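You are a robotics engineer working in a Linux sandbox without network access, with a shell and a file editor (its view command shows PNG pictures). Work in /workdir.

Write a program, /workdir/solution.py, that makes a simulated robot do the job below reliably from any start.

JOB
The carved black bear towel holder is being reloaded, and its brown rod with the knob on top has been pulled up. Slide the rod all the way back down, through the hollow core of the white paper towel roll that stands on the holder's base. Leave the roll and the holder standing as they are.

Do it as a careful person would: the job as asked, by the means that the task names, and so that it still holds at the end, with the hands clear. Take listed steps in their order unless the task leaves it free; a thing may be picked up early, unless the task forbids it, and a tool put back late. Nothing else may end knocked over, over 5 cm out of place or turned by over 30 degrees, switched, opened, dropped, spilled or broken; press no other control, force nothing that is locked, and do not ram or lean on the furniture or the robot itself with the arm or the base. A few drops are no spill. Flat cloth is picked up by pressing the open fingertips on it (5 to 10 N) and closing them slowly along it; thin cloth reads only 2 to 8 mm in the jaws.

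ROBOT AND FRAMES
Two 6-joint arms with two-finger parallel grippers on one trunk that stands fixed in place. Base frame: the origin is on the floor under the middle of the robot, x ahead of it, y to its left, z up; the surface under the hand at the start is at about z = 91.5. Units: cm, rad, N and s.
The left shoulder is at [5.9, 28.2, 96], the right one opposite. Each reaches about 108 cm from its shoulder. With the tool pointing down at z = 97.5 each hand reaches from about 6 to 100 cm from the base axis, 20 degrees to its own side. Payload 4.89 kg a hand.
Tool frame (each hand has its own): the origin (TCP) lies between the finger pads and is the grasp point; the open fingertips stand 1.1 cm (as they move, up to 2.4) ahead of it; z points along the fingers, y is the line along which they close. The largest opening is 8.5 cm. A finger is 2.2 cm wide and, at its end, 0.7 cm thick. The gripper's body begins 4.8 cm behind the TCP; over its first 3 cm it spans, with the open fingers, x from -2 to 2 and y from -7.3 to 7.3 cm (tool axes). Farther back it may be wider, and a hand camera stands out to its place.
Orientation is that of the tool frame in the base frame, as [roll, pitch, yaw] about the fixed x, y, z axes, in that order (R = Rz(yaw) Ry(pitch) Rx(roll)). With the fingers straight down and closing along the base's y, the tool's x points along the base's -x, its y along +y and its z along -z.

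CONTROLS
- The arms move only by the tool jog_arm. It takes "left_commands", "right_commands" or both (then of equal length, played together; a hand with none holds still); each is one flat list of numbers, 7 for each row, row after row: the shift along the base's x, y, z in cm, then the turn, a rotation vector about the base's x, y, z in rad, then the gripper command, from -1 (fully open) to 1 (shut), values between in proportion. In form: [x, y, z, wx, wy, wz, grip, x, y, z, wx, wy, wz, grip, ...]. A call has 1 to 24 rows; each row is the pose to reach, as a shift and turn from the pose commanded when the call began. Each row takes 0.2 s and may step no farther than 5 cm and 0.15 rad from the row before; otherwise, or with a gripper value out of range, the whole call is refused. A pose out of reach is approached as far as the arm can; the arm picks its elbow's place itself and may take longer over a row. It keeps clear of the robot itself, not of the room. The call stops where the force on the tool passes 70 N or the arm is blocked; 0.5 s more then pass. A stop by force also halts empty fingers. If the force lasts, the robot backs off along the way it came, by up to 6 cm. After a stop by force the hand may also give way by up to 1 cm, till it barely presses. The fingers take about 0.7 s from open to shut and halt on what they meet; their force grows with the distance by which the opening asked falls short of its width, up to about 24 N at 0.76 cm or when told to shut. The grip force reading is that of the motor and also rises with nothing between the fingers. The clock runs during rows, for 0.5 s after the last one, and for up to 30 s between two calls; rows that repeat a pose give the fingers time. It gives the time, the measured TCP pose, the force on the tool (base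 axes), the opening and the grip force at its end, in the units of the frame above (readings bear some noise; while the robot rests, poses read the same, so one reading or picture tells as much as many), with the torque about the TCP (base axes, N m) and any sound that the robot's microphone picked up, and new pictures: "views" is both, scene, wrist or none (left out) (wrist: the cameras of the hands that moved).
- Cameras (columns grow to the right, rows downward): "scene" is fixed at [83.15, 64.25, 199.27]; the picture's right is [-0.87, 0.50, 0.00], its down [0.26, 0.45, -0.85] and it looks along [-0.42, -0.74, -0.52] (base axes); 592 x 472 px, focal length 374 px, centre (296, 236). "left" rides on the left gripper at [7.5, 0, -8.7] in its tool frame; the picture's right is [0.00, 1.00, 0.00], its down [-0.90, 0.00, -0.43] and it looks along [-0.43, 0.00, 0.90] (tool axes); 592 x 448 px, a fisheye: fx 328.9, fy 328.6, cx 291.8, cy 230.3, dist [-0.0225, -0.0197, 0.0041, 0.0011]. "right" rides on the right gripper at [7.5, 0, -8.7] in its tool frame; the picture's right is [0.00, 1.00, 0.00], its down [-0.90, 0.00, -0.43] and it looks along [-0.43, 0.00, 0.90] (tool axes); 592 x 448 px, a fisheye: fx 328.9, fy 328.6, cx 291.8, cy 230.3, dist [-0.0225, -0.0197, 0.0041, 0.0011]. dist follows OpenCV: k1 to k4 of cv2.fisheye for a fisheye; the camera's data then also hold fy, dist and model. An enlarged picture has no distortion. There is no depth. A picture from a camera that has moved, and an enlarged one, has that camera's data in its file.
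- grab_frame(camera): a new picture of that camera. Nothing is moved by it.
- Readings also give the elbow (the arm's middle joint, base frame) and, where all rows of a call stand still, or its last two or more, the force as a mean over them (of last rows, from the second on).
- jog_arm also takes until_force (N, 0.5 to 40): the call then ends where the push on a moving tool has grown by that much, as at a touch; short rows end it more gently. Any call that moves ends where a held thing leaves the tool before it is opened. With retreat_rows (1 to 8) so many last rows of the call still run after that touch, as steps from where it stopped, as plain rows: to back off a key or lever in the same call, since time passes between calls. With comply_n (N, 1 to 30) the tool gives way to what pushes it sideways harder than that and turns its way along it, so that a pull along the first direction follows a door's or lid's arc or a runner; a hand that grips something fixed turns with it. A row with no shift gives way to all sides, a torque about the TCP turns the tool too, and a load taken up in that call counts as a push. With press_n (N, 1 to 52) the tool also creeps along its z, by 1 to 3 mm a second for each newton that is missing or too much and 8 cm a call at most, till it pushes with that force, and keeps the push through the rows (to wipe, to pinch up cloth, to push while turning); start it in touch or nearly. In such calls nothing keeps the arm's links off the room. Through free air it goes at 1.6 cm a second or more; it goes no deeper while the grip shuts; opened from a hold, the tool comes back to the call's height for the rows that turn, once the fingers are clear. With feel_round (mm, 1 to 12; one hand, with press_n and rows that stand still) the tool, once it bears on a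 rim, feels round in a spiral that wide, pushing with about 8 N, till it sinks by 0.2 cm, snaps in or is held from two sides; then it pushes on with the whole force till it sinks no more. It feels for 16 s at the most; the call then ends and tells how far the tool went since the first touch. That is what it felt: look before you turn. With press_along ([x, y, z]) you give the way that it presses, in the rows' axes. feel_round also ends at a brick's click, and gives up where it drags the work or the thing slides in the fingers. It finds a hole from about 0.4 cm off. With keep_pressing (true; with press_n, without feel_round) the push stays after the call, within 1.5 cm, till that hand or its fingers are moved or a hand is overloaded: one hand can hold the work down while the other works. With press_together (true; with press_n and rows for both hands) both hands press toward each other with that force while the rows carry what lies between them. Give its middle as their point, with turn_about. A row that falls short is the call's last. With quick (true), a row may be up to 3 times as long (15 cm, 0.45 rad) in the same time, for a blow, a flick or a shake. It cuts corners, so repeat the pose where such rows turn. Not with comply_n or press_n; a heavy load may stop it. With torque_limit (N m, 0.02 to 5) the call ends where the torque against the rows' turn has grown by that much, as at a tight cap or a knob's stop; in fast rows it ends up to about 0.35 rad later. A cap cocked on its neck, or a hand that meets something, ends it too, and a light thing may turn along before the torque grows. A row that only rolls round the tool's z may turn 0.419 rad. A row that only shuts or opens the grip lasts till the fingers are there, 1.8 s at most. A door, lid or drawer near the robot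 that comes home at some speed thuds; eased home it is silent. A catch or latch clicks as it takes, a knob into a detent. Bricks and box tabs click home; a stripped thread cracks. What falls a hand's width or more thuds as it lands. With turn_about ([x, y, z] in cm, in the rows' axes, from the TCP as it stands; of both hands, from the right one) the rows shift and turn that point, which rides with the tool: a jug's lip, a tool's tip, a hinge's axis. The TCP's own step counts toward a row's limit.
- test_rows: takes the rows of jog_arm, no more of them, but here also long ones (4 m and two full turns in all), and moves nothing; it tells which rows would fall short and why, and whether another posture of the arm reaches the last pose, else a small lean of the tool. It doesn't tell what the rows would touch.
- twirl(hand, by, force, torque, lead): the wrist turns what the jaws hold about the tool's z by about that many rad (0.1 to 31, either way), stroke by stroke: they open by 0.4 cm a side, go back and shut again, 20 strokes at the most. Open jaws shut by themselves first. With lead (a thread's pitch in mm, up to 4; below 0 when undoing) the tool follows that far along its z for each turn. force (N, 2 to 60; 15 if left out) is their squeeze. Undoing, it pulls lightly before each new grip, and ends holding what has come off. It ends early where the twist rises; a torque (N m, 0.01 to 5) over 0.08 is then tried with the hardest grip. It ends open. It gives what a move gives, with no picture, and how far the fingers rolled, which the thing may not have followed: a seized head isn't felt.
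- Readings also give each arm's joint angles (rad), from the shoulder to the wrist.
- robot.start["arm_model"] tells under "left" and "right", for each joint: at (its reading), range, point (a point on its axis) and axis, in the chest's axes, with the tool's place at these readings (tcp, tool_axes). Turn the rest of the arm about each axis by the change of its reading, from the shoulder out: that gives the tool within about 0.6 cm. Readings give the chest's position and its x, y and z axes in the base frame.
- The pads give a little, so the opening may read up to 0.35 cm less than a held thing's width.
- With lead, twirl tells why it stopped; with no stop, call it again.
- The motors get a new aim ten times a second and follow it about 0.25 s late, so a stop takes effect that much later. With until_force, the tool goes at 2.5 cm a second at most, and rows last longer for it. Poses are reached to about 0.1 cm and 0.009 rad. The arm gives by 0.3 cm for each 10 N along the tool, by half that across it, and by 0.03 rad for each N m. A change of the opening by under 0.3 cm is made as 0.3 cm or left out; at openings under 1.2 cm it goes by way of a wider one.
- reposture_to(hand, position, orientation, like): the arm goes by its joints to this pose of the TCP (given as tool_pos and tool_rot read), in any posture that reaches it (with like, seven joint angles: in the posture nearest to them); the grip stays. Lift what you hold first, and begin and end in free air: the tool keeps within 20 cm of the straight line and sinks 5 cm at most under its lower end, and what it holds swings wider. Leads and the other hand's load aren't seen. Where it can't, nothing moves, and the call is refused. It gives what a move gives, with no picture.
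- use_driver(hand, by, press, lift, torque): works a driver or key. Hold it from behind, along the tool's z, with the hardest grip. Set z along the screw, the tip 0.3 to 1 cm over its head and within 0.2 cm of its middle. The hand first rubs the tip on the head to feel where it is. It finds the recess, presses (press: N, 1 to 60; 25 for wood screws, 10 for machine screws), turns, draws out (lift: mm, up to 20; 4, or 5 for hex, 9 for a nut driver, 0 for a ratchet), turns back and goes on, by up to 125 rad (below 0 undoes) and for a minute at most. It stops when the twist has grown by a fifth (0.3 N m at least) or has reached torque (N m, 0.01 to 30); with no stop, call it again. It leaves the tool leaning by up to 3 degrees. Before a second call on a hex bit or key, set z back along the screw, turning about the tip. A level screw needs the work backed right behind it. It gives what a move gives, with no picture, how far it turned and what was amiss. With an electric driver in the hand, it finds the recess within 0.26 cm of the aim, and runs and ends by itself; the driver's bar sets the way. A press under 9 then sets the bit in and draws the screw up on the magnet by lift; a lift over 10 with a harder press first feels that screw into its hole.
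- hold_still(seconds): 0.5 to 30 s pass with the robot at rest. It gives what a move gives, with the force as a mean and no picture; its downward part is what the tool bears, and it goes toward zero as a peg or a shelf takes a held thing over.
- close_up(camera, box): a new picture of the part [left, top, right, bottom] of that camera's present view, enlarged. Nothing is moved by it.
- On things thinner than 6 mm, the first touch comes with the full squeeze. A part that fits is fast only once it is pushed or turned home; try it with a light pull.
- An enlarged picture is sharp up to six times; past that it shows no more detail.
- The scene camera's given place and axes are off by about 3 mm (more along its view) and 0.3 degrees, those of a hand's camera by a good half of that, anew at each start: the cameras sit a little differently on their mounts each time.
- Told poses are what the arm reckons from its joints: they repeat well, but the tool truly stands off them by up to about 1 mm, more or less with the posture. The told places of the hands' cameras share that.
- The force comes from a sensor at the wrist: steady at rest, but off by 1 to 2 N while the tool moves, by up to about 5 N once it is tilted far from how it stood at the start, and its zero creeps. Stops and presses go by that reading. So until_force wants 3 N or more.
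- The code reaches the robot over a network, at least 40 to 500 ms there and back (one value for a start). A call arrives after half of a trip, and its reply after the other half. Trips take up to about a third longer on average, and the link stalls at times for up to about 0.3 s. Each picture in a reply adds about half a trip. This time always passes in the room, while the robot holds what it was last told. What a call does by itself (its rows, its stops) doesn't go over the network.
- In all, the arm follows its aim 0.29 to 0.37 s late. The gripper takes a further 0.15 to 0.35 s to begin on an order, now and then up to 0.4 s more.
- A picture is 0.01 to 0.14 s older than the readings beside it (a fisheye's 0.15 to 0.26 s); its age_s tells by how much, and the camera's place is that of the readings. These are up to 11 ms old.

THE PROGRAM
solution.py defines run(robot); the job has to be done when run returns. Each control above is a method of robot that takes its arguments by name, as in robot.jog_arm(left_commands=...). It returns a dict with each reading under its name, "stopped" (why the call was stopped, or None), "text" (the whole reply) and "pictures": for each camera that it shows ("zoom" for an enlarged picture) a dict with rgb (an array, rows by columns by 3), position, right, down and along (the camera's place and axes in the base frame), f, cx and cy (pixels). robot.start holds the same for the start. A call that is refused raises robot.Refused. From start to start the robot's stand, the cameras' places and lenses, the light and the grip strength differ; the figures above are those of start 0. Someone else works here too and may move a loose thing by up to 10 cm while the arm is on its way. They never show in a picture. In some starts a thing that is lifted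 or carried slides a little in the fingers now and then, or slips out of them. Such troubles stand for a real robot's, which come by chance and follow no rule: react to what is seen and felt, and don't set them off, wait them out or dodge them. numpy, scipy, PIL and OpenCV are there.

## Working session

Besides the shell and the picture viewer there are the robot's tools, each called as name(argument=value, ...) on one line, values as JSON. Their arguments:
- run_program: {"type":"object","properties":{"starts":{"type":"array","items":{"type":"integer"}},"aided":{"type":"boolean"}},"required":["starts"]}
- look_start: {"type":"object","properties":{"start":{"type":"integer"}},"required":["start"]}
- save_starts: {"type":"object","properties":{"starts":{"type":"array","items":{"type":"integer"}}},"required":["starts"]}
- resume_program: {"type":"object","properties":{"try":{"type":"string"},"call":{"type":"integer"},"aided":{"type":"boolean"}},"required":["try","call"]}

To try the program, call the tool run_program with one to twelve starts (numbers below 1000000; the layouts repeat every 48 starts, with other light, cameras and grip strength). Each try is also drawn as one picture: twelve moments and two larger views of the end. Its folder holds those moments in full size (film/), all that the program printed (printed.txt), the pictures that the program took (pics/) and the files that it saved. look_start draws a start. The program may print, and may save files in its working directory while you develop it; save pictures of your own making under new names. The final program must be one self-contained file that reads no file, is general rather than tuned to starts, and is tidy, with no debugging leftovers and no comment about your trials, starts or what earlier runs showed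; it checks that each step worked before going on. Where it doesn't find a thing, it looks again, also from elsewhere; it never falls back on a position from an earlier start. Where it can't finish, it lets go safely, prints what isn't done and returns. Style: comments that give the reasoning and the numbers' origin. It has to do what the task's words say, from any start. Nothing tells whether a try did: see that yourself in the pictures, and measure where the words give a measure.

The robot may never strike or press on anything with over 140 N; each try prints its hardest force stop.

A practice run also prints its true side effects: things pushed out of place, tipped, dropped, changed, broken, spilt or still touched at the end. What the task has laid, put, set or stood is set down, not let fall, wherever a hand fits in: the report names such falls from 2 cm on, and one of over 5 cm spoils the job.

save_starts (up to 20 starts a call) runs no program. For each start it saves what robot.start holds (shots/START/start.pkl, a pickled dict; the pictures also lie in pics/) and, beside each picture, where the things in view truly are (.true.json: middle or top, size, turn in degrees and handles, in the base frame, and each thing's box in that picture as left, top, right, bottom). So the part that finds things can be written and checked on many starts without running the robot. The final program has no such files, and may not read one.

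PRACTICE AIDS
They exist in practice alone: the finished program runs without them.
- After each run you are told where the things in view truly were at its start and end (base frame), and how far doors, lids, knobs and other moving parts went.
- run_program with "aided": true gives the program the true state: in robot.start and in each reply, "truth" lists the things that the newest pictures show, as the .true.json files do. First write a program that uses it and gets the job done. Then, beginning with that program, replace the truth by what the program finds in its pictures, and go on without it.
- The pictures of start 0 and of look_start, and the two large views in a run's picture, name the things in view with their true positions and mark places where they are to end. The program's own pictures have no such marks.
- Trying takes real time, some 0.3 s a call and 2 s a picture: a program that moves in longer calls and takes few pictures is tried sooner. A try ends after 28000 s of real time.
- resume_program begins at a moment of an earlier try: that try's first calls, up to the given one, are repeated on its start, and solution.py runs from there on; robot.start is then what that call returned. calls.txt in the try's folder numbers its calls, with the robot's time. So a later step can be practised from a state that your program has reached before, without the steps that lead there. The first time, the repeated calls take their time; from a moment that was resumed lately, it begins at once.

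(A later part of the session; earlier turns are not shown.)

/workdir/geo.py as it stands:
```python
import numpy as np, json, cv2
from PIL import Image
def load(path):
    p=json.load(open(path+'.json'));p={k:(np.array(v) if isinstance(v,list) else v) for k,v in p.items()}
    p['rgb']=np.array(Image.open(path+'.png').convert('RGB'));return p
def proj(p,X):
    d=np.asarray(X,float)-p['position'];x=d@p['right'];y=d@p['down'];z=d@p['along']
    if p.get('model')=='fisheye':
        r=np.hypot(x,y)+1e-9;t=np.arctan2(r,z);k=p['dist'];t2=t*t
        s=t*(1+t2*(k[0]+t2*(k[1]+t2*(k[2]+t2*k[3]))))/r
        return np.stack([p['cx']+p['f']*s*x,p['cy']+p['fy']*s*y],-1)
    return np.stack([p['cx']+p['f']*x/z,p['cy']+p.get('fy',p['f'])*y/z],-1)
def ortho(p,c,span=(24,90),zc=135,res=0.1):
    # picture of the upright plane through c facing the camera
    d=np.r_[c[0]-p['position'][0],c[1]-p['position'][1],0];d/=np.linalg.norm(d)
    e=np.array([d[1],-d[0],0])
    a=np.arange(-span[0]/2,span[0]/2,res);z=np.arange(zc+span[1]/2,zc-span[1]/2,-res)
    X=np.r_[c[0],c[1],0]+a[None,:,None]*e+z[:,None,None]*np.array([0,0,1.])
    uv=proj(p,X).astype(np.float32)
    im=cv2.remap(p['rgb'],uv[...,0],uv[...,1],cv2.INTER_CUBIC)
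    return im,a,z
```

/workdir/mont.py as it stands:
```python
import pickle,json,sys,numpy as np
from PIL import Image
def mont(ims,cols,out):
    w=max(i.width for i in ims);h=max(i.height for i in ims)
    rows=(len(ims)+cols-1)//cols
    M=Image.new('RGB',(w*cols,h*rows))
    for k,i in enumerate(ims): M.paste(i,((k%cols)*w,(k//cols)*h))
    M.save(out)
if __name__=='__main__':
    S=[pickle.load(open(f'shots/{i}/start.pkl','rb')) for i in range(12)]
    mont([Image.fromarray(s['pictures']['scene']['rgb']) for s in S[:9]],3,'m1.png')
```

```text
truly, at the start (base frame, cm): towel holder rod middle [51.5, 2.2, 149.0], slid to 30.91 (shut 0.0, open 31.0); paper towel roll middle [46.7, 1.0, 107.4], turned -90.0 degrees; wooden match middle [66.4, -28.3, 97.7], turned 153.0 degrees; carved bear towel holder middle [56.2, 1.0, 120.6], turned -90.0 degrees; wooden match middle [66.4, -29.7, 97.7], turned -153.0 degrees; wooden match middle [67.5, -27.6, 97.7], turned 90.0 degrees; wooden match middle [67.5, -30.4, 97.7], turned -90.0 degrees; wooden match middle [68.6, -28.3, 97.7], turned 27.0 degrees; wooden match middle [68.6, -29.7, 97.7], turned -27.0 degrees; glass baking dish middle [70.5, 30.5, 99.5], turned -90.0 degrees; ice cream scoop middle [70.5, 30.5, 98.5], turned -90.0 degrees; small matchbox middle [66.5, -39.3, 96.7], turned -90.0 degrees; small matchbox tray middle [66.5, -39.3, 96.5], slid to 0.0 (shut 0.0, open 3.8); match holder middle [67.5, -29.0, 95.6], turned -90.0 degrees; large matchbox middle [65.5, -39.5, 93.9], turned -90.0 degrees; large matchbox tray middle [65.5, -39.5, 93.3], slid to 0.0 (shut 0.0, open 7.7)
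truly, at the end (base frame, cm): towel holder rod middle [51.5, 2.2, 118.1], slid to -0.0 (shut 0.0, open 31.0); paper towel roll middle [51.1, 2.1, 107.4], turned -94.0 degrees; carved bear towel holder middle [56.2, 1.0, 120.6], turned -90.0 degrees; cup cabinet left door middle [63.2, -37.0, 177.7], turned to 0.0 degrees (shut 0.0, open 105.0)
truly, parts that move: towel holder rod slides from 0 (shut) to 310 (open) mm: 309.1 at the start, -0 to 309.1 on the way, -0 at the end; small matchbox tray slides from 0 (shut) to 38 (open) mm: 0 at the start, 0 to 0 on the way, 0 at the end; large matchbox tray slides from 0 (shut) to 77 (open) mm: 0 at the start, 0 to 0 on the way, 0 at the end; cup cabinet left door turns from 0 (shut) to 105 (open) degrees: 0 at the start, 0 to 0 on the way, 0 at the end; dish cabinet left drawer slides from 0 (shut) to 424 (open) mm: 0 at the start, 0 to 0 on the way, 0 at the end; dishwasher start button slides from 0 (shut) to 2 (open) mm: -0 at the start, -0 to -0 on the way, -0 at the end; dishwasher cancel button slides from 0 (shut) to 2 (open) mm: -0 at the start, -0 to -0 on the way, -0 at the end; dishwasher heated dry button slides from 0 (shut) to 2 (open) mm: -0 at the start, -0 to -0 on the way, -0 at the end
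paper towel roll': ([51.1, 2.1, 107.4], -94.0, 0, None), 'carved bear towel holder': ([56.2, 1.0, 120.6], -90.0, 0, None)}
move {'right': ([36.51, -16.47, 111.93], [0.0, 0.7, -0.9], [0.424, -0.576, 0.0, 2.34, 2.454, 1.682, 0.138], 6.03)} None 22.3
move {'left': ([41.99, 29.0, 143.03], [0.8, -0.7, 0.2], [-0.609, -0.398, 0.0, 1.274, 0.778, 0.74, -1.705], 8.51), 'right': ([42.01, -29.02, 142.97], [0.9, 0.5, -0.3], [-0.614, -0.403, 0.0, 1.283, 0.785, 0.733, -1.703], 8.51)} None 25.5
low1 {'towel holder rod': ([51.5, 2.2, 149.0], None, None, 30.9), 'paper towel roll': ([51.1, 2.1, 107.4], -94.0, 0, None), 'carved bear towel holder': ([56.2, 1.0, 120.6], -90.0, 0, None)}
move {'left': ([42.06, 5.6, 167.96], [1.8, -0.4, 1.0], [0.686, -0.133, 0.0, 1.171, 2.606, 1.911, 0.002], 8.51)} None 28.9
pregrasp {'towel holder rod': ([51.5, 2.2, 149.0], None, None, 30.9), 'paper towel roll': ([51.1, 2.1, 107.4], -94.0, 0, None), 'carved bear towel holder': ([56.2, 1.0, 120.6], -90.0, 0, None)}
move {'left': ([51.53, 2.22, 168.07], [1.2, -0.5, 1.3], [0.595, 0.063, 0.0, 0.981, 2.609, 1.822, 0.002], 8.51)} None 31.2
move {'left': ([51.49, 2.2, 162.01], [2.8, -1.9, 3.0], [0.595, -0.007, 0.0, 1.225, 2.789, 1.819, 0.003], 3.96)} None 37.0
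move {'left': ([51.48, 2.21, 139.97], [2.0, -1.0, 3.3], [0.59, -0.044, 0.0, 1.833, 3.362, 1.808, 0.0], 3.92)} None 46.8
move {'left': ([51.5, 2.21, 137.16], [1.8, -0.7, 2.4], [0.588, -0.023, 0.0, 1.894, 3.451, 1.801, -0.003], 3.92)} stopped in row 4 (left hand): the force on the tool changed by as much as was asked; the commanded pose now lies on the row's line, as far along as the tool got 49.3
move {'left': ([42.14, 5.62, 137.15], [1.8, -0.5, 1.7], [0.681, -0.232, 0.0, 2.066, 3.403, 1.901, -0.002], 6.4)} None 53.6
released {'towel holder rod': ([51.5, 2.2, 118.1], None, None, -0.0), 'paper towel roll': ([51.1, 2.1, 107.4], -94.0, 0, None), 'carved bear towel holder': ([56.2, 1.0, 120.6], -90.0, 0, None)}
move {'left': ([42.02, 19.98, 145.04], [1.2, -0.8, 1.5], [-0.278, -0.679, 0.0, 1.841, 2.21, 0.754, -0.391], 8.51)} None 55.8
move {'left': ([41.98, 29.02, 142.93], [0.9, -0.4, 0.6], [-0.614, -0.398, 0.0, 1.278, 0.773, 0.737, -1.714], 8.51), 'right': ([42.02, -29.0, 143.0], [1.1, 0.6, 0.0], [-0.614, -0.403, 0.0, 1.283, 0.785, 0.735, -1.703], 8.51)} None 58.1
low2 {'towel holder rod': ([51.5, 2.2, 118.1], None, None, -0.0), 'paper towel roll': ([51.1, 2.1, 107.4], -94.0, 0, None), 'carved bear towel holder': ([56.2, 1.0, 120.6], -90.0, 0, None)}

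start 9: the program ran to its end; ended at 51 s after 19 calls; force stops 0; side effects: none; picture: runs/007_start9/film.png
truly, at the start (base frame, cm): towel holder rod middle [56.5, 2.2, 149.0], slid to 30.91 (shut 0.0, open 31.0); paper towel roll middle [51.7, 1.0, 107.4], turned -90.0 degrees; carved bear towel holder middle [61.2, 1.0, 120.6], turned -90.0 degrees; wooden match middle [72.5, -27.6, 97.7], turned 90.0 degrees; wooden match middle [72.5, -30.4, 97.7], turned -90.0 degrees; wooden match middle [73.6, -28.3, 97.7], turned 27.0 degrees; wooden match middle [73.6, -29.7, 97.7], turned -27.0 degrees; glass baking dish middle [75.5, 30.5, 99.5], turned -90.0 degrees; ice cream scoop middle [75.5, 30.5, 98.5], turned -90.0 degrees; small matchbox middle [71.5, -39.3, 96.7], turned -90.0 degrees; small matchbox tray middle [71.5, -39.3, 96.5], slid to 0.0 (shut 0.0, open 3.8); match holder middle [72.5, -29.0, 95.6], turned -90.0 degrees; large matchbox middle [70.5, -39.5, 93.9], turned -90.0 degrees; large matchbox tray middle [70.5, -39.5, 93.3], slid to 0.0 (shut 0.0, open 7.7); iron dish middle [70.5, -39.5, 92.2], turned -90.0 degrees; dish rack middle [78.5, 35.5, 99.3], turned -90.0 degrees
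truly, at the end (base frame, cm): towel holder rod middle [56.5, 2.2, 118.1], slid to -0.0 (shut 0.0, open 31.0); paper towel roll middle [56.0, 2.2, 107.4], turned -94.0 degrees; carved bear towel holder middle [61.2, 1.0, 120.6], turned -90.0 degrees; cup cabinet left door middle [68.2, -37.0, 177.7], turned to 0.0 degrees (shut 0.0, open 105.0)
truly, parts that move: towel holder rod slides from 0 (shut) to 310 (open) mm: 309.1 at the start, -0 to 309.1 on the way, -0 at the end; small matchbox tray slides from 0 (shut) to 38 (open) mm: 0 at the start, 0 to 0 on the way, 0 at the end; large matchbox tray slides from 0 (shut) to 77 (open) mm: 0 at the start, 0 to 0 on the way, 0 at the end; cup cabinet left door turns from 0 (shut) to 105 (open) degrees: 0 at the start, 0 to 0 on the way, 0 at the end; dish cabinet left drawer slides from 0 (shut) to 424 (open) mm: 0 at the start, 0 to 0 on the way, 0 at the end; dishwasher start button slides from 0 (shut) to 2 (open) mm: -0 at the start, -0 to -0 on the way, -0 at the end; dishwasher cancel button slides from 0 (shut) to 2 (open) mm: -0 at the start, -0 to -0 on the way, -0 at the end; dishwasher heated dry button slides from 0 (shut) to 2 (open) mm: -0 at the start, -0 to -0 on the way, -0 at the end
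er towel roll': ([56.0, 2.1, 107.4], -94.0, 0, None), 'carved bear towel holder': ([61.2, 1.0, 120.6], -90.0, 0, None)}
move {'right': ([41.61, -16.51, 112.03], [-0.2, -0.3, 2.3], [0.349, -0.461, 0.0, 2.288, 2.525, 1.639, 0.075], 6.04)} None 19.5
move {'left': ([42.0, 28.95, 142.96], [-0.2, -0.3, -1.2], [-0.609, -0.398, 0.0, 1.278, 0.778, 0.738, -1.707], 8.53), 'right': ([41.98, -28.97, 143.0], [0.4, -0.8, 1.6], [-0.614, -0.405, 0.0, 1.285, 0.787, 0.733, -1.696], 8.53)} None 22.4
low1 {'towel holder rod': ([56.5, 2.2, 149.0], None, None, 30.9), 'paper towel roll': ([56.0, 2.1, 107.4], -94.0, 0, None), 'carved bear towel holder': ([61.2, 1.0, 120.6], -90.0, 0, None)}
move {'left': ([47.02, 5.69, 167.99], [-0.1, 0.6, -1.4], [0.579, -0.077, 0.0, 1.126, 2.621, 1.801, -0.002], 8.53)} None 25.3
pregrasp {'towel holder rod': ([56.5, 2.2, 149.0], None, None, 30.9), 'paper towel roll': ([56.0, 2.1, 107.4], -94.0, 0, None), 'carved bear towel holder': ([61.2, 1.0, 120.6], -90.0, 0, None)}
move {'left': ([56.56, 2.24, 168.12], [-0.6, 0.8, -1.3], [0.522, 0.145, 0.0, 0.89, 2.608, 1.744, 0.0], 8.53)} None 27.3
move {'left': ([56.54, 2.2, 162.05], [0.2, 0.8, -0.3], [0.524, 0.073, 0.0, 1.143, 2.791, 1.744, -0.002], 3.91)} None 32.2
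move {'left': ([56.52, 2.19, 139.92], [1.7, -1.1, -0.4], [0.524, 0.037, 0.0, 1.756, 3.365, 1.744, 0.0], 3.91)} None 41.6
move {'left': ([56.5, 2.2, 137.15], [-0.2, 0.9, -0.4], [0.525, 0.054, 0.0, 1.81, 3.435, 1.747, 0.003], 3.91)} stopped in row 4 (left hand): the force on the tool changed by as much as was asked; the commanded pose now lies on the row's line, as far along as the tool got 43.8
move {'left': ([47.04, 5.63, 137.15], [0.4, 0.8, -1.2], [0.59, -0.162, 0.0, 2.009, 3.416, 1.82, 0.0], 6.45)} None 47.1
released {'towel holder rod': ([56.5, 2.2, 118.1], None, None, -0.0), 'paper towel roll': ([56.0, 2.2, 107.4], -94.0, 0, None), 'carved bear towel holder': ([61.2, 1.0, 120.6], -90.0, 0, None)}
move {'left': ([41.96, 19.97, 144.96], [-0.3, 0.4, -1.0], [-0.279, -0.681, 0.0, 1.843, 2.208, 0.75, -0.4], 8.53)} None 48.9
move {'left': ([42.09, 29.01, 143.06], [-0.8, -0.4, -1.0], [-0.611, -0.396, 0.0, 1.274, 0.778, 0.737, -1.705], 8.53), 'right': ([42.01, -28.99, 142.98], [0.4, -0.8, 2.5], [-0.614, -0.405, 0.0, 1.285, 0.787, 0.735, -1.696], 8.53)} None 50.9
low2 {'towel holder rod': ([56.5, 2.2, 118.1], None, None, -0.0), 'paper towel roll': ([56.0, 2.2, 107.4], -94.0, 0, None), 'carved bear towel holder': ([61.2, 1.0, 120.6], -90.0, 0, None)}

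start 10: the program ran to its end; ended at 56 s after 19 calls; force stops 0; side effects: none; picture: runs/007_start10/film.png
truly, at the start (base frame, cm): towel holder rod middle [56.5, -2.8, 149.0], slid to 30.91 (shut 0.0, open 31.0); paper towel roll middle [51.7, -4.0, 107.4], turned -90.0 degrees; carved bear towel holder middle [61.2, -4.0, 120.6], turned -90.0 degrees; wooden match middle [71.4, -33.3, 97.7], turned 153.0 degrees; wooden match middle [71.4, -34.7, 97.7], turned -153.0 degrees; wooden match middle [72.5, -32.6, 97.7], turned 90.0 degrees; wooden match middle [72.5, -35.4, 97.7], turned -90.0 degrees; wooden match middle [73.6, -33.3, 97.7], turned 27.0 degrees; ice cream scoop middle [75.5, 25.5, 98.5], turned -90.0 degrees; wooden match middle [73.6, -34.7, 97.7], turned -27.0 degrees; glass baking dish middle [75.5, 25.5, 99.5], turned -90.0 degrees; match holder middle [72.5, -34.0, 95.6], turned -90.0 degrees; small matchbox middle [71.5, -44.3, 96.7], turned -90.0 degrees; dish rack middle [78.5, 30.5, 99.3], turned -90.0 degrees; large matchbox middle [70.5, -44.5, 93.9], turned -90.0 degrees; whistling kettle lid middle [85.0, -27.5, 105.0], turned -82.0 degrees
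truly, at the end (base frame, cm): towel holder rod middle [56.5, -2.8, 118.1], slid to -0.0 (shut 0.0, open 31.0); paper towel roll middle [56.1, -2.8, 107.4], turned -94.0 degrees; carved bear towel holder middle [61.2, -4.0, 120.6], turned -90.0 degrees
truly, parts that move: towel holder rod slides from 0 (shut) to 310 (open) mm: 309.1 at the start, -0 to 309.1 on the way, -0 at the end; cup cabinet left door turns from 0 (shut) to 105 (open) degrees: 0 at the start, 0 to 0 on the way, 0 at the end; small matchbox tray slides from 0 (shut) to 38 (open) mm: 0 at the start, 0 to 0 on the way, 0 at the end; large matchbox tray slides from 0 (shut) to 77 (open) mm: 0 at the start, 0 to 0 on the way, 0 at the end; dishwasher start button slides from 0 (shut) to 2 (open) mm: -0 at the start, -0 to -0 on the way, -0 at the end; dishwasher cancel button slides from 0 (shut) to 2 (open) mm: -0 at the start, -0 to -0 on the way, -0 at the end; dishwasher heated dry button slides from 0 (shut) to 2 (open) mm: -0 at the start, -0 to -0 on the way, -0 at the end; dishwasher rinse button slides from 0 (shut) to 2 (open) mm: -0 at the start, -0 to -0 on the way, -0 at the end
oll': ([56.1, -2.9, 107.4], -94.0, 0, None), 'carved bear towel holder': ([61.2, -4.0, 120.6], -90.0, 0, None)}
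move {'right': ([41.65, -21.5, 111.97], [-1.1, 1.0, -0.1], [0.157, -0.579, 0.0, 2.344, 2.461, 1.518, -0.068], 6.05)} None 21.5
move {'left': ([42.02, 28.94, 142.99], [1.0, 0.6, -1.9], [-0.607, -0.4, 0.0, 1.279, 0.791, 0.74, -1.7], 8.51), 'right': ([42.01, -29.08, 143.01], [-2.4, 2.2, 0.2], [-0.611, -0.396, 0.0, 1.272, 0.775, 0.742, -1.705], 8.51)} None 24.4
low1 {'towel holder rod': ([56.5, -2.8, 149.0], None, None, 30.9), 'paper towel roll': ([56.1, -2.9, 107.4], -94.0, 0, None), 'carved bear towel holder': ([61.2, -4.0, 120.6], -90.0, 0, None)}
move {'left': ([47.07, 0.62, 167.98], [1.3, 1.0, -2.5], [0.7, 0.03, 0.0, 1.021, 2.623, 1.918, 0.005], 8.51)} None 27.7
pregrasp {'towel holder rod': ([56.5, -2.8, 149.0], None, None, 30.9), 'paper towel roll': ([56.1, -2.9, 107.4], -94.0, 0, None), 'carved bear towel holder': ([61.2, -4.0, 120.6], -90.0, 0, None)}
move {'left': ([56.53, -2.76, 168.02], [1.2, 0.7, -2.6], [0.627, 0.257, 0.0, 0.749, 2.573, 1.855, -0.002], 8.51)} None 29.9
move {'left': ([56.5, -2.77, 162.05], [1.3, 0.2, -1.0], [0.627, 0.175, 0.0, 1.026, 2.773, 1.852, -0.003], 3.95)} None 35.4
move {'left': ([56.48, -2.75, 140.05], [1.0, 0.1, -0.8], [0.623, 0.129, 0.0, 1.651, 3.355, 1.843, 0.0], 3.92)} None 45.0
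move {'left': ([56.47, -2.78, 137.1], [1.2, -0.6, -0.6], [0.621, 0.148, 0.0, 1.71, 3.437, 1.838, 0.0], 3.92)} stopped in row 5 (left hand): the force on the tool changed by as much as was asked; the commanded pose now lies on the row's line, as far along as the tool got 47.4
move {'left': ([47.14, 0.59, 137.14], [1.9, 0.8, -2.5], [0.698, -0.052, 0.0, 1.915, 3.431, 1.915, 0.003], 6.41)} None 51.5
released {'towel holder rod': ([56.5, -2.8, 118.1], None, None, -0.0), 'paper towel roll': ([56.1, -2.8, 107.4], -94.0, 0, None), 'carved bear towel holder': ([61.2, -4.0, 120.6], -90.0, 0, None)}
move {'left': ([42.0, 19.96, 144.95], [1.6, 0.8, -2.2], [-0.274, -0.682, 0.0, 1.848, 2.225, 0.761, -0.393], 8.51)} None 53.6
move {'left': ([42.04, 29.04, 143.01], [1.2, 0.3, -1.7], [-0.611, -0.394, 0.0, 1.272, 0.775, 0.738, -1.702], 8.51), 'right': ([42.0, -28.98, 143.02], [-2.2, 2.3, 0.3], [-0.609, -0.396, 0.0, 1.274, 0.778, 0.742, -1.702], 8.51)} None 55.9
low2 {'towel holder rod': ([56.5, -2.8, 118.1], None, None, -0.0), 'paper towel roll': ([56.1, -2.8, 107.4], -94.0, 0, None), 'carved bear towel holder': ([61.2, -4.0, 120.6], -90.0, 0, None)}

start 11: the program ran to its end; ended at 55 s after 19 calls; force stops 0; side effects: none; picture: runs/007_start11/film.png
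truly, at the start (base frame, cm): towel holder rod middle [61.5, 2.2, 149.0], slid to 30.91 (shut 0.0, open 31.0); paper towel roll middle [56.7, 1.0, 107.4], turned -90.0 degrees; carved bear towel holder middle [66.2, 1.0, 120.6], turned -90.0 degrees; wooden match middle [78.6, -28.3, 97.7], turned 27.0 degrees; wooden match middle [78.6, -29.7, 97.7], turned -27.0 degrees; small matchbox middle [76.5, -39.3, 96.7], turned -90.0 degrees; small matchbox tray middle [76.5, -39.3, 96.5], slid to 0.0 (shut 0.0, open 3.8); glass baking dish middle [80.5, 30.5, 99.5], turned -90.0 degrees; ice cream scoop middle [80.5, 30.5, 98.5], turned -90.0 degrees; match holder middle [77.5, -29.0, 95.6], turned -90.0 degrees; large matchbox middle [75.5, -39.5, 93.9], turned -90.0 degrees; large matchbox tray middle [75.5, -39.5, 93.3], slid to 0.0 (shut 0.0, open 7.7); iron dish middle [75.5, -39.5, 92.2], turned -90.0 degrees; dish rack middle [83.5, 35.5, 99.3], turned -90.0 degrees; whistling kettle lid middle [90.0, -22.5, 105.0], turned -82.0 degrees
truly, at the end (base frame, cm): towel holder rod middle [61.5, 2.2, 118.1], slid to -0.0 (shut 0.0, open 31.0); paper towel roll middle [61.1, 2.1, 107.4], turned -94.0 degrees
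truly, parts that move: towel holder rod slides from 0 (shut) to 310 (open) mm: 309.1 at the start, -0 to 309.1 on the way, -0 at the end; small matchbox tray slides from 0 (shut) to 38 (open) mm: 0 at the start, 0 to 0 on the way, 0 at the end; large matchbox tray slides from 0 (shut) to 77 (open) mm: 0 at the start, 0 to 0 on the way, 0 at the end; cup cabinet left door turns from 0 (shut) to 105 (open) degrees: 0 at the start, 0 to 0 on the way, 0 at the end; dishwasher start button slides from 0 (shut) to 2 (open) mm: -0 at the start, -0 to -0 on the way, -0 at the end; dishwasher cancel button slides from 0 (shut) to 2 (open) mm: -0 at the start, -0 to -0 on the way, -0 at the end; dishwasher heated dry button slides from 0 (shut) to 2 (open) mm: -0 at the start, -0 to -0 on the way, -0 at the end; dishwasher rinse button slides from 0 (shut) to 2 (open) mm: -0 at the start, -0 to -0 on the way, -0 at the end
er towel roll': ([61.1, 2.1, 107.4], -94.0, 0, None), 'carved bear towel holder': ([66.2, 1.0, 120.6], -90.0, 0, None)}
move {'right': ([46.56, -16.47, 111.92], [0.1, -1.6, -0.3], [0.291, -0.344, 0.0, 2.224, 2.573, 1.597, 0.03], 6.05)} None 21.1
move {'left': ([42.02, 29.0, 143.01], [-0.3, 0.1, 0.0], [-0.611, -0.398, 0.0, 1.276, 0.778, 0.738, -1.703], 8.53), 'right': ([42.1, -28.96, 143.03], [-0.7, -1.4, 2.9], [-0.607, -0.4, 0.0, 1.279, 0.789, 0.737, -1.695], 8.53)} None 24.1
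low1 {'towel holder rod': ([61.5, 2.2, 149.0], None, None, 30.9), 'paper towel roll': ([61.1, 2.1, 107.4], -94.0, 0, None), 'carved bear towel holder': ([66.2, 1.0, 120.6], -90.0, 0, None)}
move {'left': ([52.08, 5.59, 167.93], [1.1, -0.5, -0.2], [0.501, -0.002, 0.0, 1.051, 2.616, 1.723, -0.002], 8.53)} None 27.4
pregrasp {'towel holder rod': ([61.5, 2.2, 149.0], None, None, 30.9), 'paper towel roll': ([61.1, 2.1, 107.4], -94.0, 0, None), 'carved bear towel holder': ([66.2, 1.0, 120.6], -90.0, 0, None)}
move {'left': ([61.5, 2.25, 168.0], [1.2, -0.5, -0.2], [0.466, 0.239, 0.0, 0.777, 2.59, 1.688, -0.002], 8.53)} None 29.6
move {'left': ([61.48, 2.24, 162.1], [-0.5, -2.7, 1.1], [0.466, 0.161, 0.0, 1.044, 2.782, 1.686, -0.002], 3.96)} None 34.6
move {'left': ([61.46, 2.21, 139.93], [-2.3, -0.9, 2.1], [0.466, 0.119, 0.0, 1.662, 3.349, 1.688, 0.0], 3.96)} None 44.2
move {'left': ([61.46, 2.19, 137.13], [-0.7, 0.4, 2.7], [0.468, 0.138, 0.0, 1.719, 3.43, 1.688, 0.002], 3.96)} stopped in row 4 (left hand): the force on the tool changed by as much as was asked; the commanded pose now lies on the row's line, as far along as the tool got 46.5
move {'left': ([52.16, 5.6, 137.11], [1.5, -0.7, -0.4], [0.501, -0.084, 0.0, 1.944, 3.428, 1.719, 0.0], 6.41)} None 50.5
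released {'towel holder rod': ([61.5, 2.2, 118.1], None, None, -0.0), 'paper towel roll': ([61.1, 2.1, 107.4], -94.0, 0, None), 'carved bear towel holder': ([66.2, 1.0, 120.6], -90.0, 0, None)}
move {'left': ([42.01, 19.94, 144.98], [0.8, 0.3, -0.1], [-0.274, -0.681, 0.0, 1.848, 2.225, 0.757, -0.387], 8.53)} None 52.4
move {'left': ([42.05, 29.06, 143.06], [-0.1, 0.3, -0.2], [-0.611, -0.396, 0.0, 1.272, 0.777, 0.74, -1.703], 8.53), 'right': ([42.02, -29.02, 143.03], [-0.6, -1.3, 2.8], [-0.613, -0.4, 0.0, 1.278, 0.782, 0.737, -1.702], 8.53)} None 54.7
low2 {'towel holder rod': ([61.5, 2.2, 118.1], None, None, -0.0), 'paper towel roll': ([61.1, 2.1, 107.4], -94.0, 0, None), 'carved bear towel holder': ([66.2, 1.0, 120.6], -90.0, 0, None)}

start 12: the program ran to its end; ended at 53 s after 19 calls; force stops 0; side effects: none; picture: runs/007_start12/film.png
truly, at the start (base frame, cm): towel holder rod middle [61.5, -2.8, 149.0], slid to 30.91 (shut 0.0, open 31.0); paper towel roll middle [56.7, -4.0, 107.4], turned -90.0 degrees; carved bear towel holder middle [66.2, -4.0, 120.6], turned -90.0 degrees; wooden match middle [78.6, -33.3, 97.7], turned 27.0 degrees; wooden match middle [78.6, -34.7, 97.7], turned -27.0 degrees; ice cream scoop middle [80.5, 25.5, 98.5], turned -90.0 degrees; glass baking dish middle [80.5, 25.5, 99.5], turned -90.0 degrees; match holder middle [77.5, -34.0, 95.6], turned -90.0 degrees; small matchbox middle [76.5, -44.3, 96.7], turned -90.0 degrees; large matchbox middle [75.5, -44.5, 93.9], turned -90.0 degrees; large matchbox tray middle [75.5, -44.5, 93.3], slid to 0.0 (shut 0.0, open 7.7); dish rack middle [83.5, 30.5, 99.3], turned -90.0 degrees; iron dish middle [75.5, -44.5, 92.2], turned -90.0 degrees; whistling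 kettle lid middle [90.0, -27.5, 105.0], turned -82.0 degrees; utensil cup middle [85.0, 46.0, 101.7], turned -90.0 degrees; whistling kettle middle [89.8, -26.2, 102.3], turned -82.0 degrees
truly, at the end (base frame, cm): towel holder rod middle [61.4, -2.9, 118.1], slid to -0.0 (shut 0.0, open 31.0); paper towel roll middle [61.0, -2.9, 107.4], turned -93.0 degrees; carved bear towel holder middle [66.1, -4.0, 120.6], turned -90.0 degrees
truly, parts that move: towel holder rod slides from 0 (shut) to 310 (open) mm: 309.1 at the start, -0 to 309.1 on the way, -0 at the end; large matchbox tray slides from 0 (shut) to 77 (open) mm: 0 at the start, 0 to 0 on the way, 0 at the end; cup cabinet left door turns from 0 (shut) to 105 (open) degrees: 0 at the start, 0 to 0 on the way, 0 at the end; small matchbox tray slides from 0 (shut) to 38 (open) mm: 0 at the start, 0 to 0 on the way, 0 at the end; dish cabinet left drawer slides from 0 (shut) to 424 (open) mm: 0 at the start, 0 to 0 on the way, 0 at the end; dishwasher start button slides from 0 (shut) to 2 (open) mm: -0 at the start, -0 to -0 on the way, -0 at the end; dishwasher cancel button slides from 0 (shut) to 2 (open) mm: -0 at the start, -0 to -0 on the way, -0 at the end; dishwasher heated dry button slides from 0 (shut) to 2 (open) mm: -0 at the start, -0 to -0 on the way, -0 at the end
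wel roll': ([61.1, -2.8, 107.4], -93.0, 0, None), 'carved bear towel holder': ([66.2, -4.0, 120.6], -90.0, 0, None)}
move {'right': ([46.59, -21.47, 111.98], [0.7, 1.0, 0.1], [0.127, -0.44, 0.0, 2.279, 2.539, 1.497, -0.086], 6.05)} None 20.2
move {'left': ([41.99, 29.01, 143.07], [-0.7, 0.9, 4.1], [-0.614, -0.398, 0.0, 1.276, 0.773, 0.735, -1.709], 8.51), 'right': ([42.02, -29.05, 143.02], [-1.3, 1.5, 1.1], [-0.613, -0.401, 0.0, 1.281, 0.785, 0.737, -1.702], 8.51)} None 23.1
low1 {'towel holder rod': ([61.5, -2.8, 149.0], None, None, 30.9), 'paper towel roll': ([61.1, -2.8, 107.4], -93.0, 0, None), 'carved bear towel holder': ([66.2, -4.0, 120.6], -90.0, 0, None)}
move {'left': ([52.07, 0.62, 167.92], [-2.3, -1.3, 6.4], [0.62, 0.101, 0.0, 0.937, 2.601, 1.841, 0.005], 8.51)} None 26.4
pregrasp {'towel holder rod': ([61.5, -2.8, 149.0], None, None, 30.9), 'paper towel roll': ([61.1, -2.8, 107.4], -93.0, 0, None), 'carved bear towel holder': ([66.2, -4.0, 120.6], -90.0, 0, None)}
move {'left': ([61.49, -2.74, 168.05], [-2.7, -2.1, 6.4], [0.562, 0.358, 0.0, 0.609, 2.538, 1.784, 0.002], 8.51)} None 28.4
move {'left': ([61.49, -2.77, 162.01], [-1.3, 0.2, 7.9], [0.564, 0.262, 0.0, 0.922, 2.756, 1.787, 0.0], 3.92)} None 33.8
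move {'left': ([61.5, -2.87, 140.05], [-3.4, 1.9, 8.5], [0.565, 0.211, 0.0, 1.557, 3.344, 1.792, 0.0], 3.92)} None 43.2
move {'left': ([61.5, -2.86, 137.1], [-0.8, -1.6, 7.7], [0.564, 0.223, 0.0, 1.614, 3.409, 1.784, 0.002], 3.92)} stopped in row 5 (left hand): the force on the tool changed by as much as was asked; the commanded pose now lies on the row's line, as far along as the tool got 45.5
move {'left': ([52.1, 0.6, 137.08], [-1.6, -1.4, 7.1], [0.62, 0.017, 0.0, 1.848, 3.437, 1.84, 0.002], 6.4)} None 49.0
released {'towel holder rod': ([61.4, -2.9, 118.1], None, None, -0.0), 'paper towel roll': ([61.0, -2.9, 107.4], -93.0, 0, None), 'carved bear towel holder': ([66.1, -4.0, 120.6], -90.0, 0, None)}
move {'left': ([41.96, 20.0, 145.04], [-1.0, 0.9, 6.3], [-0.281, -0.681, 0.0, 1.843, 2.21, 0.75, -0.396], 8.51)} None 51.0
move {'left': ([42.08, 28.95, 142.95], [-0.6, 1.1, 4.7], [-0.604, -0.4, 0.0, 1.281, 0.798, 0.742, -1.691], 8.51), 'right': ([42.03, -29.03, 143.03], [-1.0, 1.9, 0.7], [-0.613, -0.401, 0.0, 1.279, 0.785, 0.737, -1.7], 8.51)} None 53.1
low2 {'towel holder rod': ([61.4, -2.9, 118.1], None, None, -0.0), 'paper towel roll': ([61.0, -2.9, 107.4], -93.0, 0, None), 'carved bear towel holder': ([66.1, -4.0, 120.6], -90.0, 0, None)}
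```

```bash
cd /workdir; ls runs/007_start0; cat > ds.py <<'E'
import pickle,glob,numpy as np,cv2
from PIL import Image
from geo import proj,ortho
from mont import mont
STARTS=[0,1,2,4,5,6,7,8,9,10,11,12]
def data(s): return pickle.load(open(glob.glob(f'runs/007_start{s}/**/data.pkl',recursive=True)[0],'rb'))
E
python3 -c "
from ds import *
rows=[]
for tag,cam,zc,h in [('high0','left',145,56),('high0','right',145,56),('low1','left',125,50),('low1','right',125,50)]:
    r=[]
    for s in STARTS:
        P,T=data(s)[tag]
        r.append(ortho(P[cam],T['towel holder rod']['centre'],span=(20,h),zc=zc,res=0.14)[0])
    rows.append(np.hstack(r))
Image.fromarray(np.vstack(rows)).save('m1.png')
"
```

```text
calls.txt
data.pkl
film
film.png
pics
printed.txt
solution.py
```

View /workdir/m1.png

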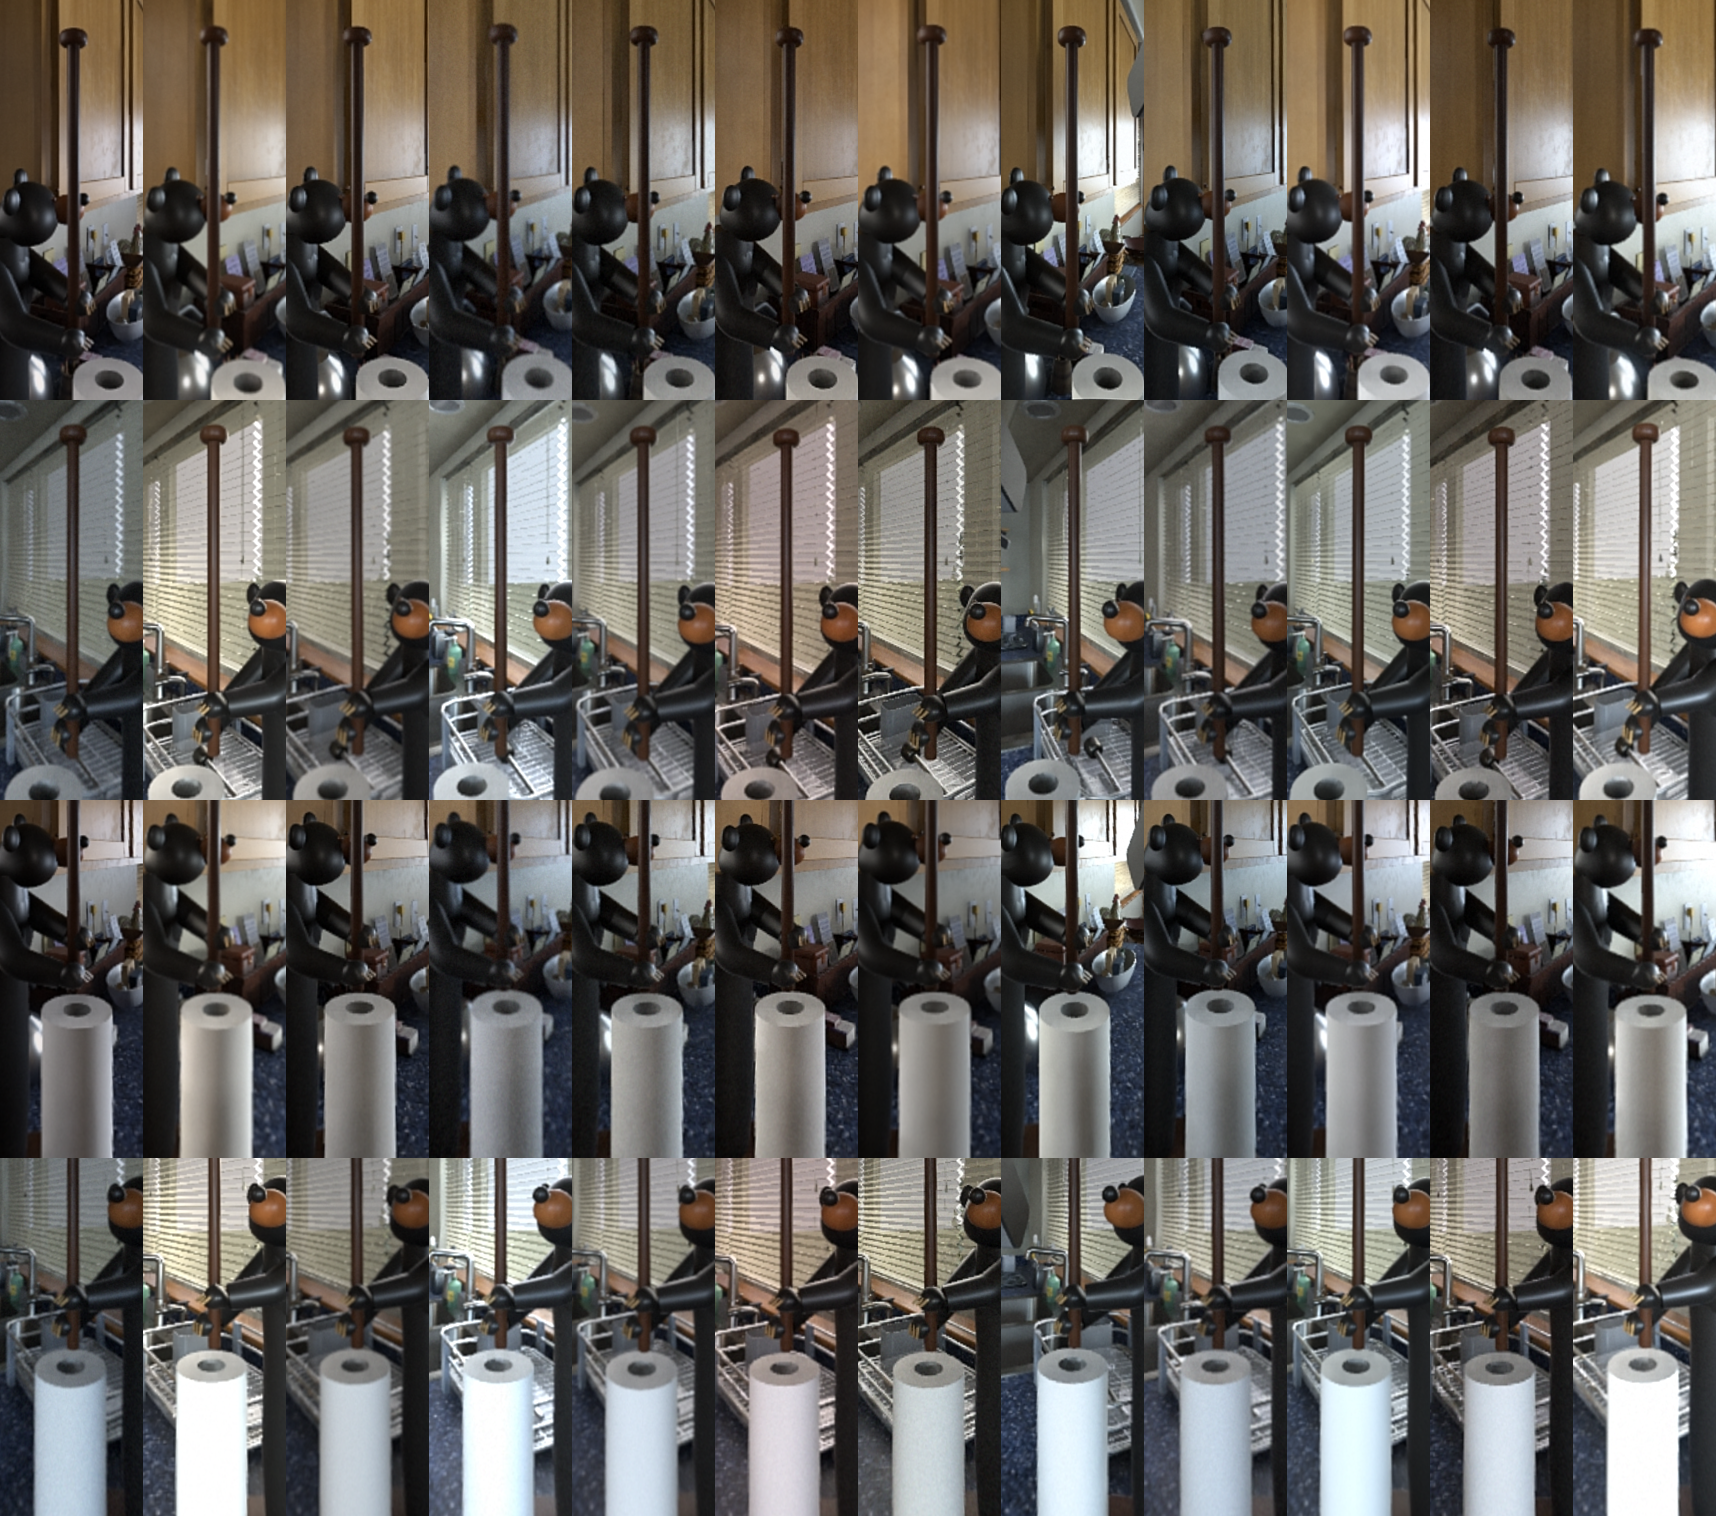

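```bash
cd /workdir; python3 -c "
from ds import *
rows=[]
for tag,cam,zc,h,w,nm in [('pregrasp','left',166,14,10,'rod'),('released','left',135,14,10,'rod'),('low2','left',134,28,20,'rod'),('low2','right',134,28,20,'rod'),('prepush','right',98,20,20,'roll'),('low0','left',100,30,20,'roll'),('low0','right',100,30,20,'roll')]:
    r=[]
    for s in STARTS:
        P,T=data(s)[tag]
        r.append(ortho(P[cam],T['towel holder rod' if nm=='rod' else 'paper towel roll']['centre'],span=(w,h),zc=zc,res=w/142.5)[0])
    rows.append(np.hstack(r))
Image.fromarray(np.vstack(rows)).save('m1.png')
"
```

```text
(no output)
```

View /workdir/m1.png

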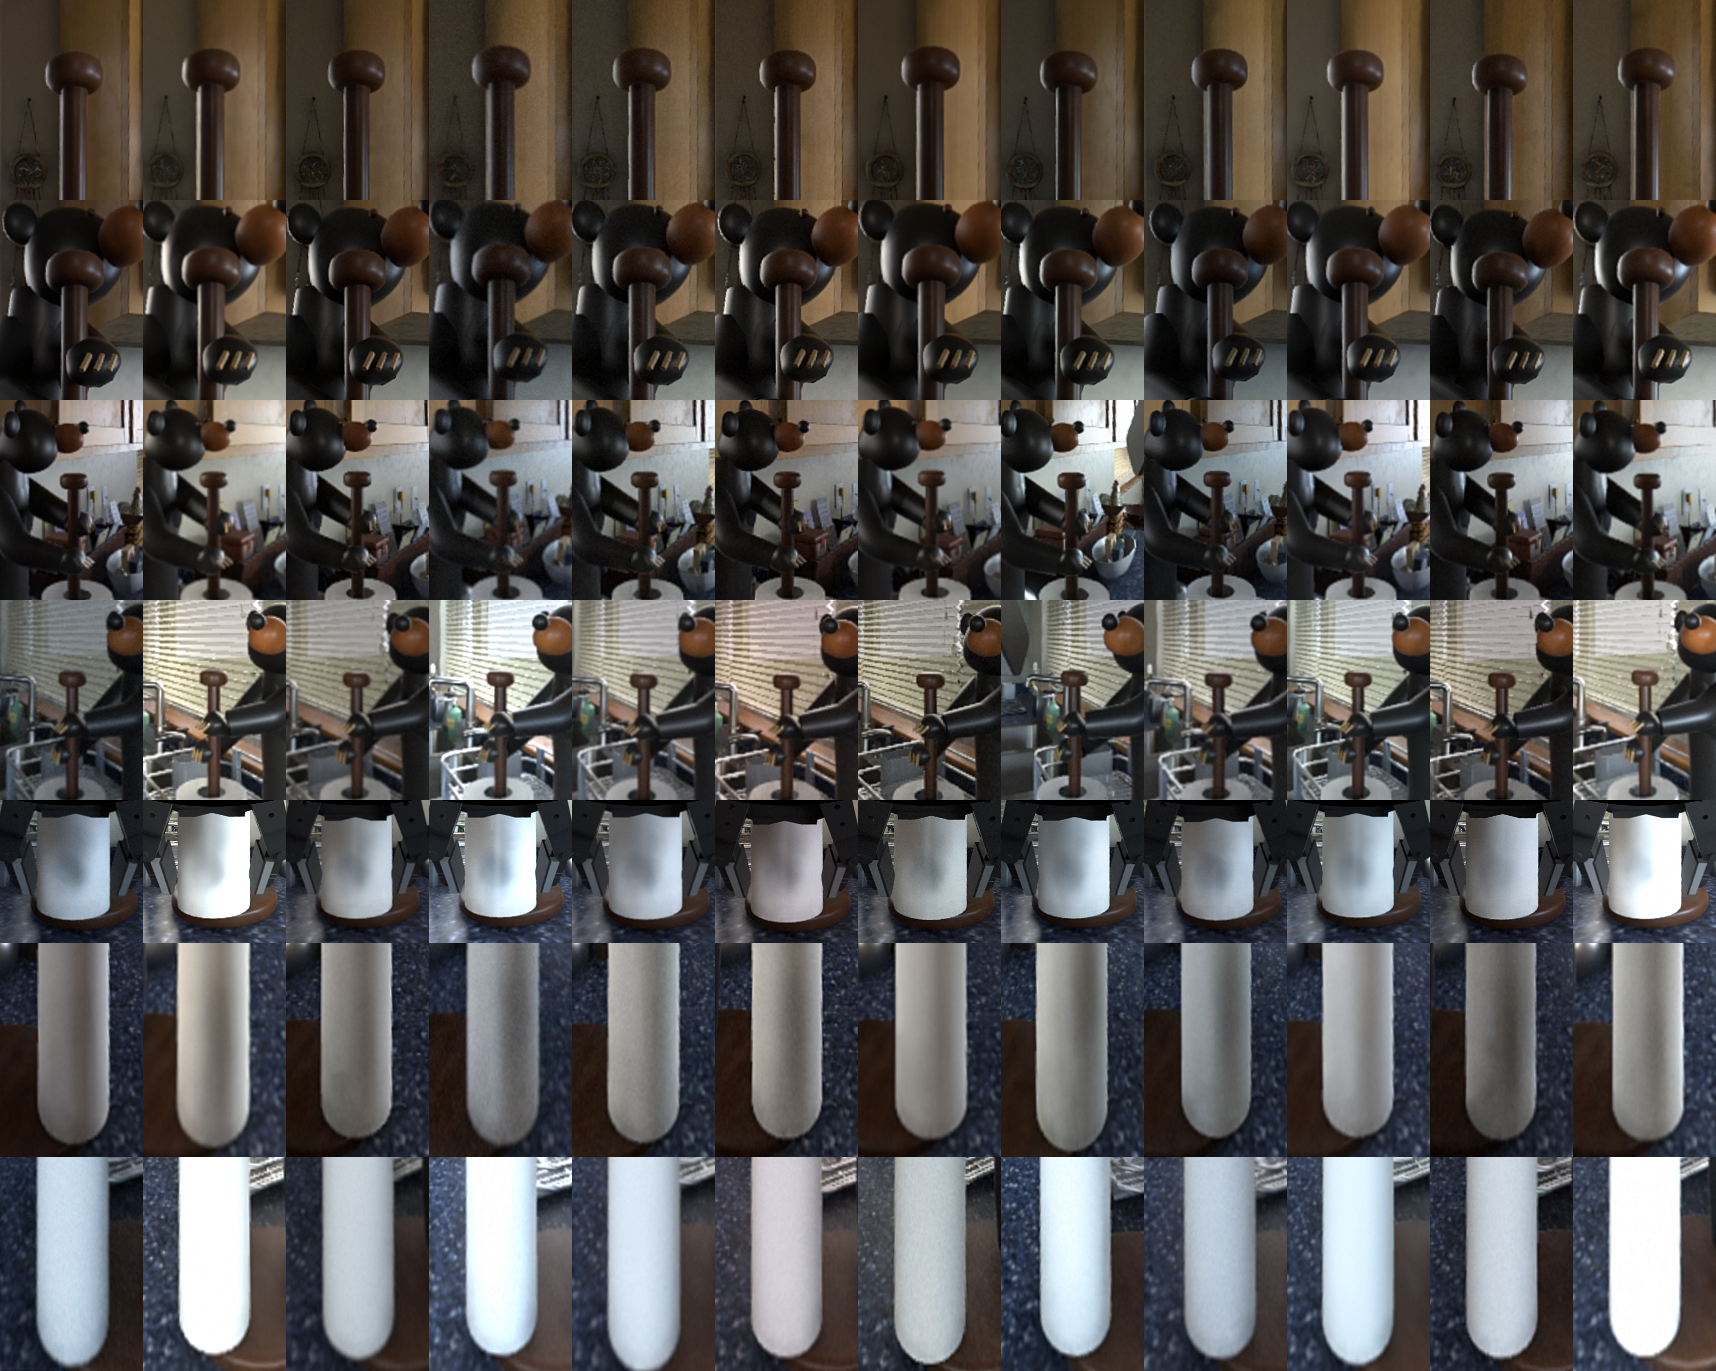

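```bash
cd /workdir; cat > meas.py <<'E'
from ds import *
from scipy.ndimage import map_coordinates,gaussian_filter1d
def samp(p,X,ch=None):
    uv=proj(p,X);im=p['rgb'].astype(float);im=im.mean(2) if ch is None else im[...,ch]
    return map_coordinates(im,[uv[...,1],uv[...,0]],order=1)
def widths(p,c,zs,R,sign):
    d=np.r_[c[0]-p['position'][0],c[1]-p['position'][1],0];D=np.linalg.norm(d);d/=D;e=np.array([d[1],-d[0],0])
    t=np.arange(-R-1,R+1,.02);X=np.r_[c[0],c[1],0]+t[None,:,None]*e+zs[:,None,None]*np.array([0,0,1.])
    g=np.gradient(gaussian_filter1d(np.median(samp(p,X),0),4))*sign
    a=t[t<0][np.argmax(g[t<0])];b=t[t>0][np.argmin(g[t>0])];w=(b-a)/2
    return w/np.sqrt(1+(w/D)**2),(a+b)/2
out=[]
for s in STARTS:
    D=data(s);r=[]
    for cam in ['left','right']:
        P,T=D['high0'];rod=T['towel holder rod']['centre'];roll=T['paper towel roll']['centre']
        r+=widths(P[cam],rod,np.arange(148,164,.5),.85,-1)+widths(P[cam],rod,np.arange(167.8,168.3,.1),2,-1)[:1]+widths(P[cam],roll,np.arange(121.0,121.5,.1),2.1,-1)[:1]
        r+=widths(D['low0'][0][cam],roll,np.arange(97,117,.5),4.9,1)
    out.append(r)
np.set_printoptions(precision=2,suppress=True,linewidth=170)
print('rodR off knobR coreR rollR off  x2');print(np.array(out));print(np.median(out,0))
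# snout
for s in STARTS[:4]:
    P,T=data(s)['low2'];rod=np.array(T['towel holder rod']['centre']);A=[];b=[]
    for cam in ['left','right']:
        im,a,z=ortho(P[cam],rod,span=(26,10),zc=143.5,res=.05);f=im.astype(float)
        m=((f[...,0]>1.5*f[...,1])&(f[...,0]>2*f[...,2])&(f[...,0]>35)).astype(np.uint8);m=cv2.morphologyEx(m,cv2.MORPH_OPEN,np.ones((15,15)))
        n,l,st,ce=cv2.connectedComponentsWithStats(m);k=1+np.argmax(st[1:,4]);x0,y0,w,h=st[k,:4]
        print(cam,a[x0].round(1),a[x0+w-1].round(1),z[y0].round(1),z[y0+h-1].round(1),end=' | ')
        d=rod[:2]-P[cam]['position'][:2];d/=np.linalg.norm(d);e=np.array([d[1],-d[0]]);q=rod[:2]+e*a[x0+w//2]-P[cam]['position'][:2];n=np.array([q[1],-q[0]]);A.append(n);b.append(n@P[cam]['position'][:2])
    print(np.linalg.solve(A,b)-rod[:2])
E
python3 meas.py
```

```text
rodR off knobR coreR rollR off  x2
[[ 0.81  0.08  1.55  1.75  4.96  0.25  0.81  0.14  1.92  1.95  4.98  0.14]
 [ 0.57 -0.08  1.37  1.8   5.01 -0.18  0.85 -0.2   1.89  1.94  4.93 -0.04]
 [ 0.67  0.06  1.3   1.87  4.93 -0.18  0.77 -0.16  1.85  1.91  4.93  0.05]
 [ 0.53  0.52  1.31  1.93  5.    0.3   0.84 -0.03  1.88  1.94  4.9   0.09]
 [ 0.52  0.15  1.22  1.85  4.95 -0.    0.79 -0.1   1.86  1.8   4.98  0.02]
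 [ 0.63  0.48  1.52  1.95  4.9   0.03  0.78 -0.09  1.81  1.92  4.9  -0.03]
 [ 0.56  0.49  1.3   1.89  4.96  0.19  0.86  0.09  1.92  1.85  4.96  0.06]
 [ 0.61 -0.04  1.39  1.85  4.96 -0.12  0.79  0.14  1.77  1.94  4.91  0.39]
 [ 0.5   0.45  1.42  1.78  4.87  0.06  0.82  0.31  1.8   1.91  4.96  0.57]
 [ 0.83 -0.24  1.28  1.86  4.93 -0.12  0.82 -0.09  1.9   1.92  4.93 -0.07]
 [ 0.64  0.01  1.63  1.91  4.9  -0.13  0.85 -0.04  1.89  1.86  4.93 -0.  ]
 [ 0.61  0.6   1.64  1.8   4.92  0.49  0.85  0.06  1.85  1.88  4.94  0.02]]
[ 0.61  0.12  1.38  1.85  4.94  0.01  0.82 -0.03  1.87  1.91  4.93  0.03]
left -2.1 1.1 144.6 140.9 | right 6.9 10.5 145.3 140.4 | [ 4.54 -7.76]
left -1.5 1.7 145.0 141.0 | right 5.0 10.3 145.3 140.6 | [ 4.33 -6.48]
left -1.7 1.5 144.9 141.2 | right 5.1 9.9 145.1 140.3 | [ 4.06 -6.42]
left -1.4 1.3 145.0 141.3 | right 7.5 10.0 145.1 142.5 | [ 4.58 -8.19]
```

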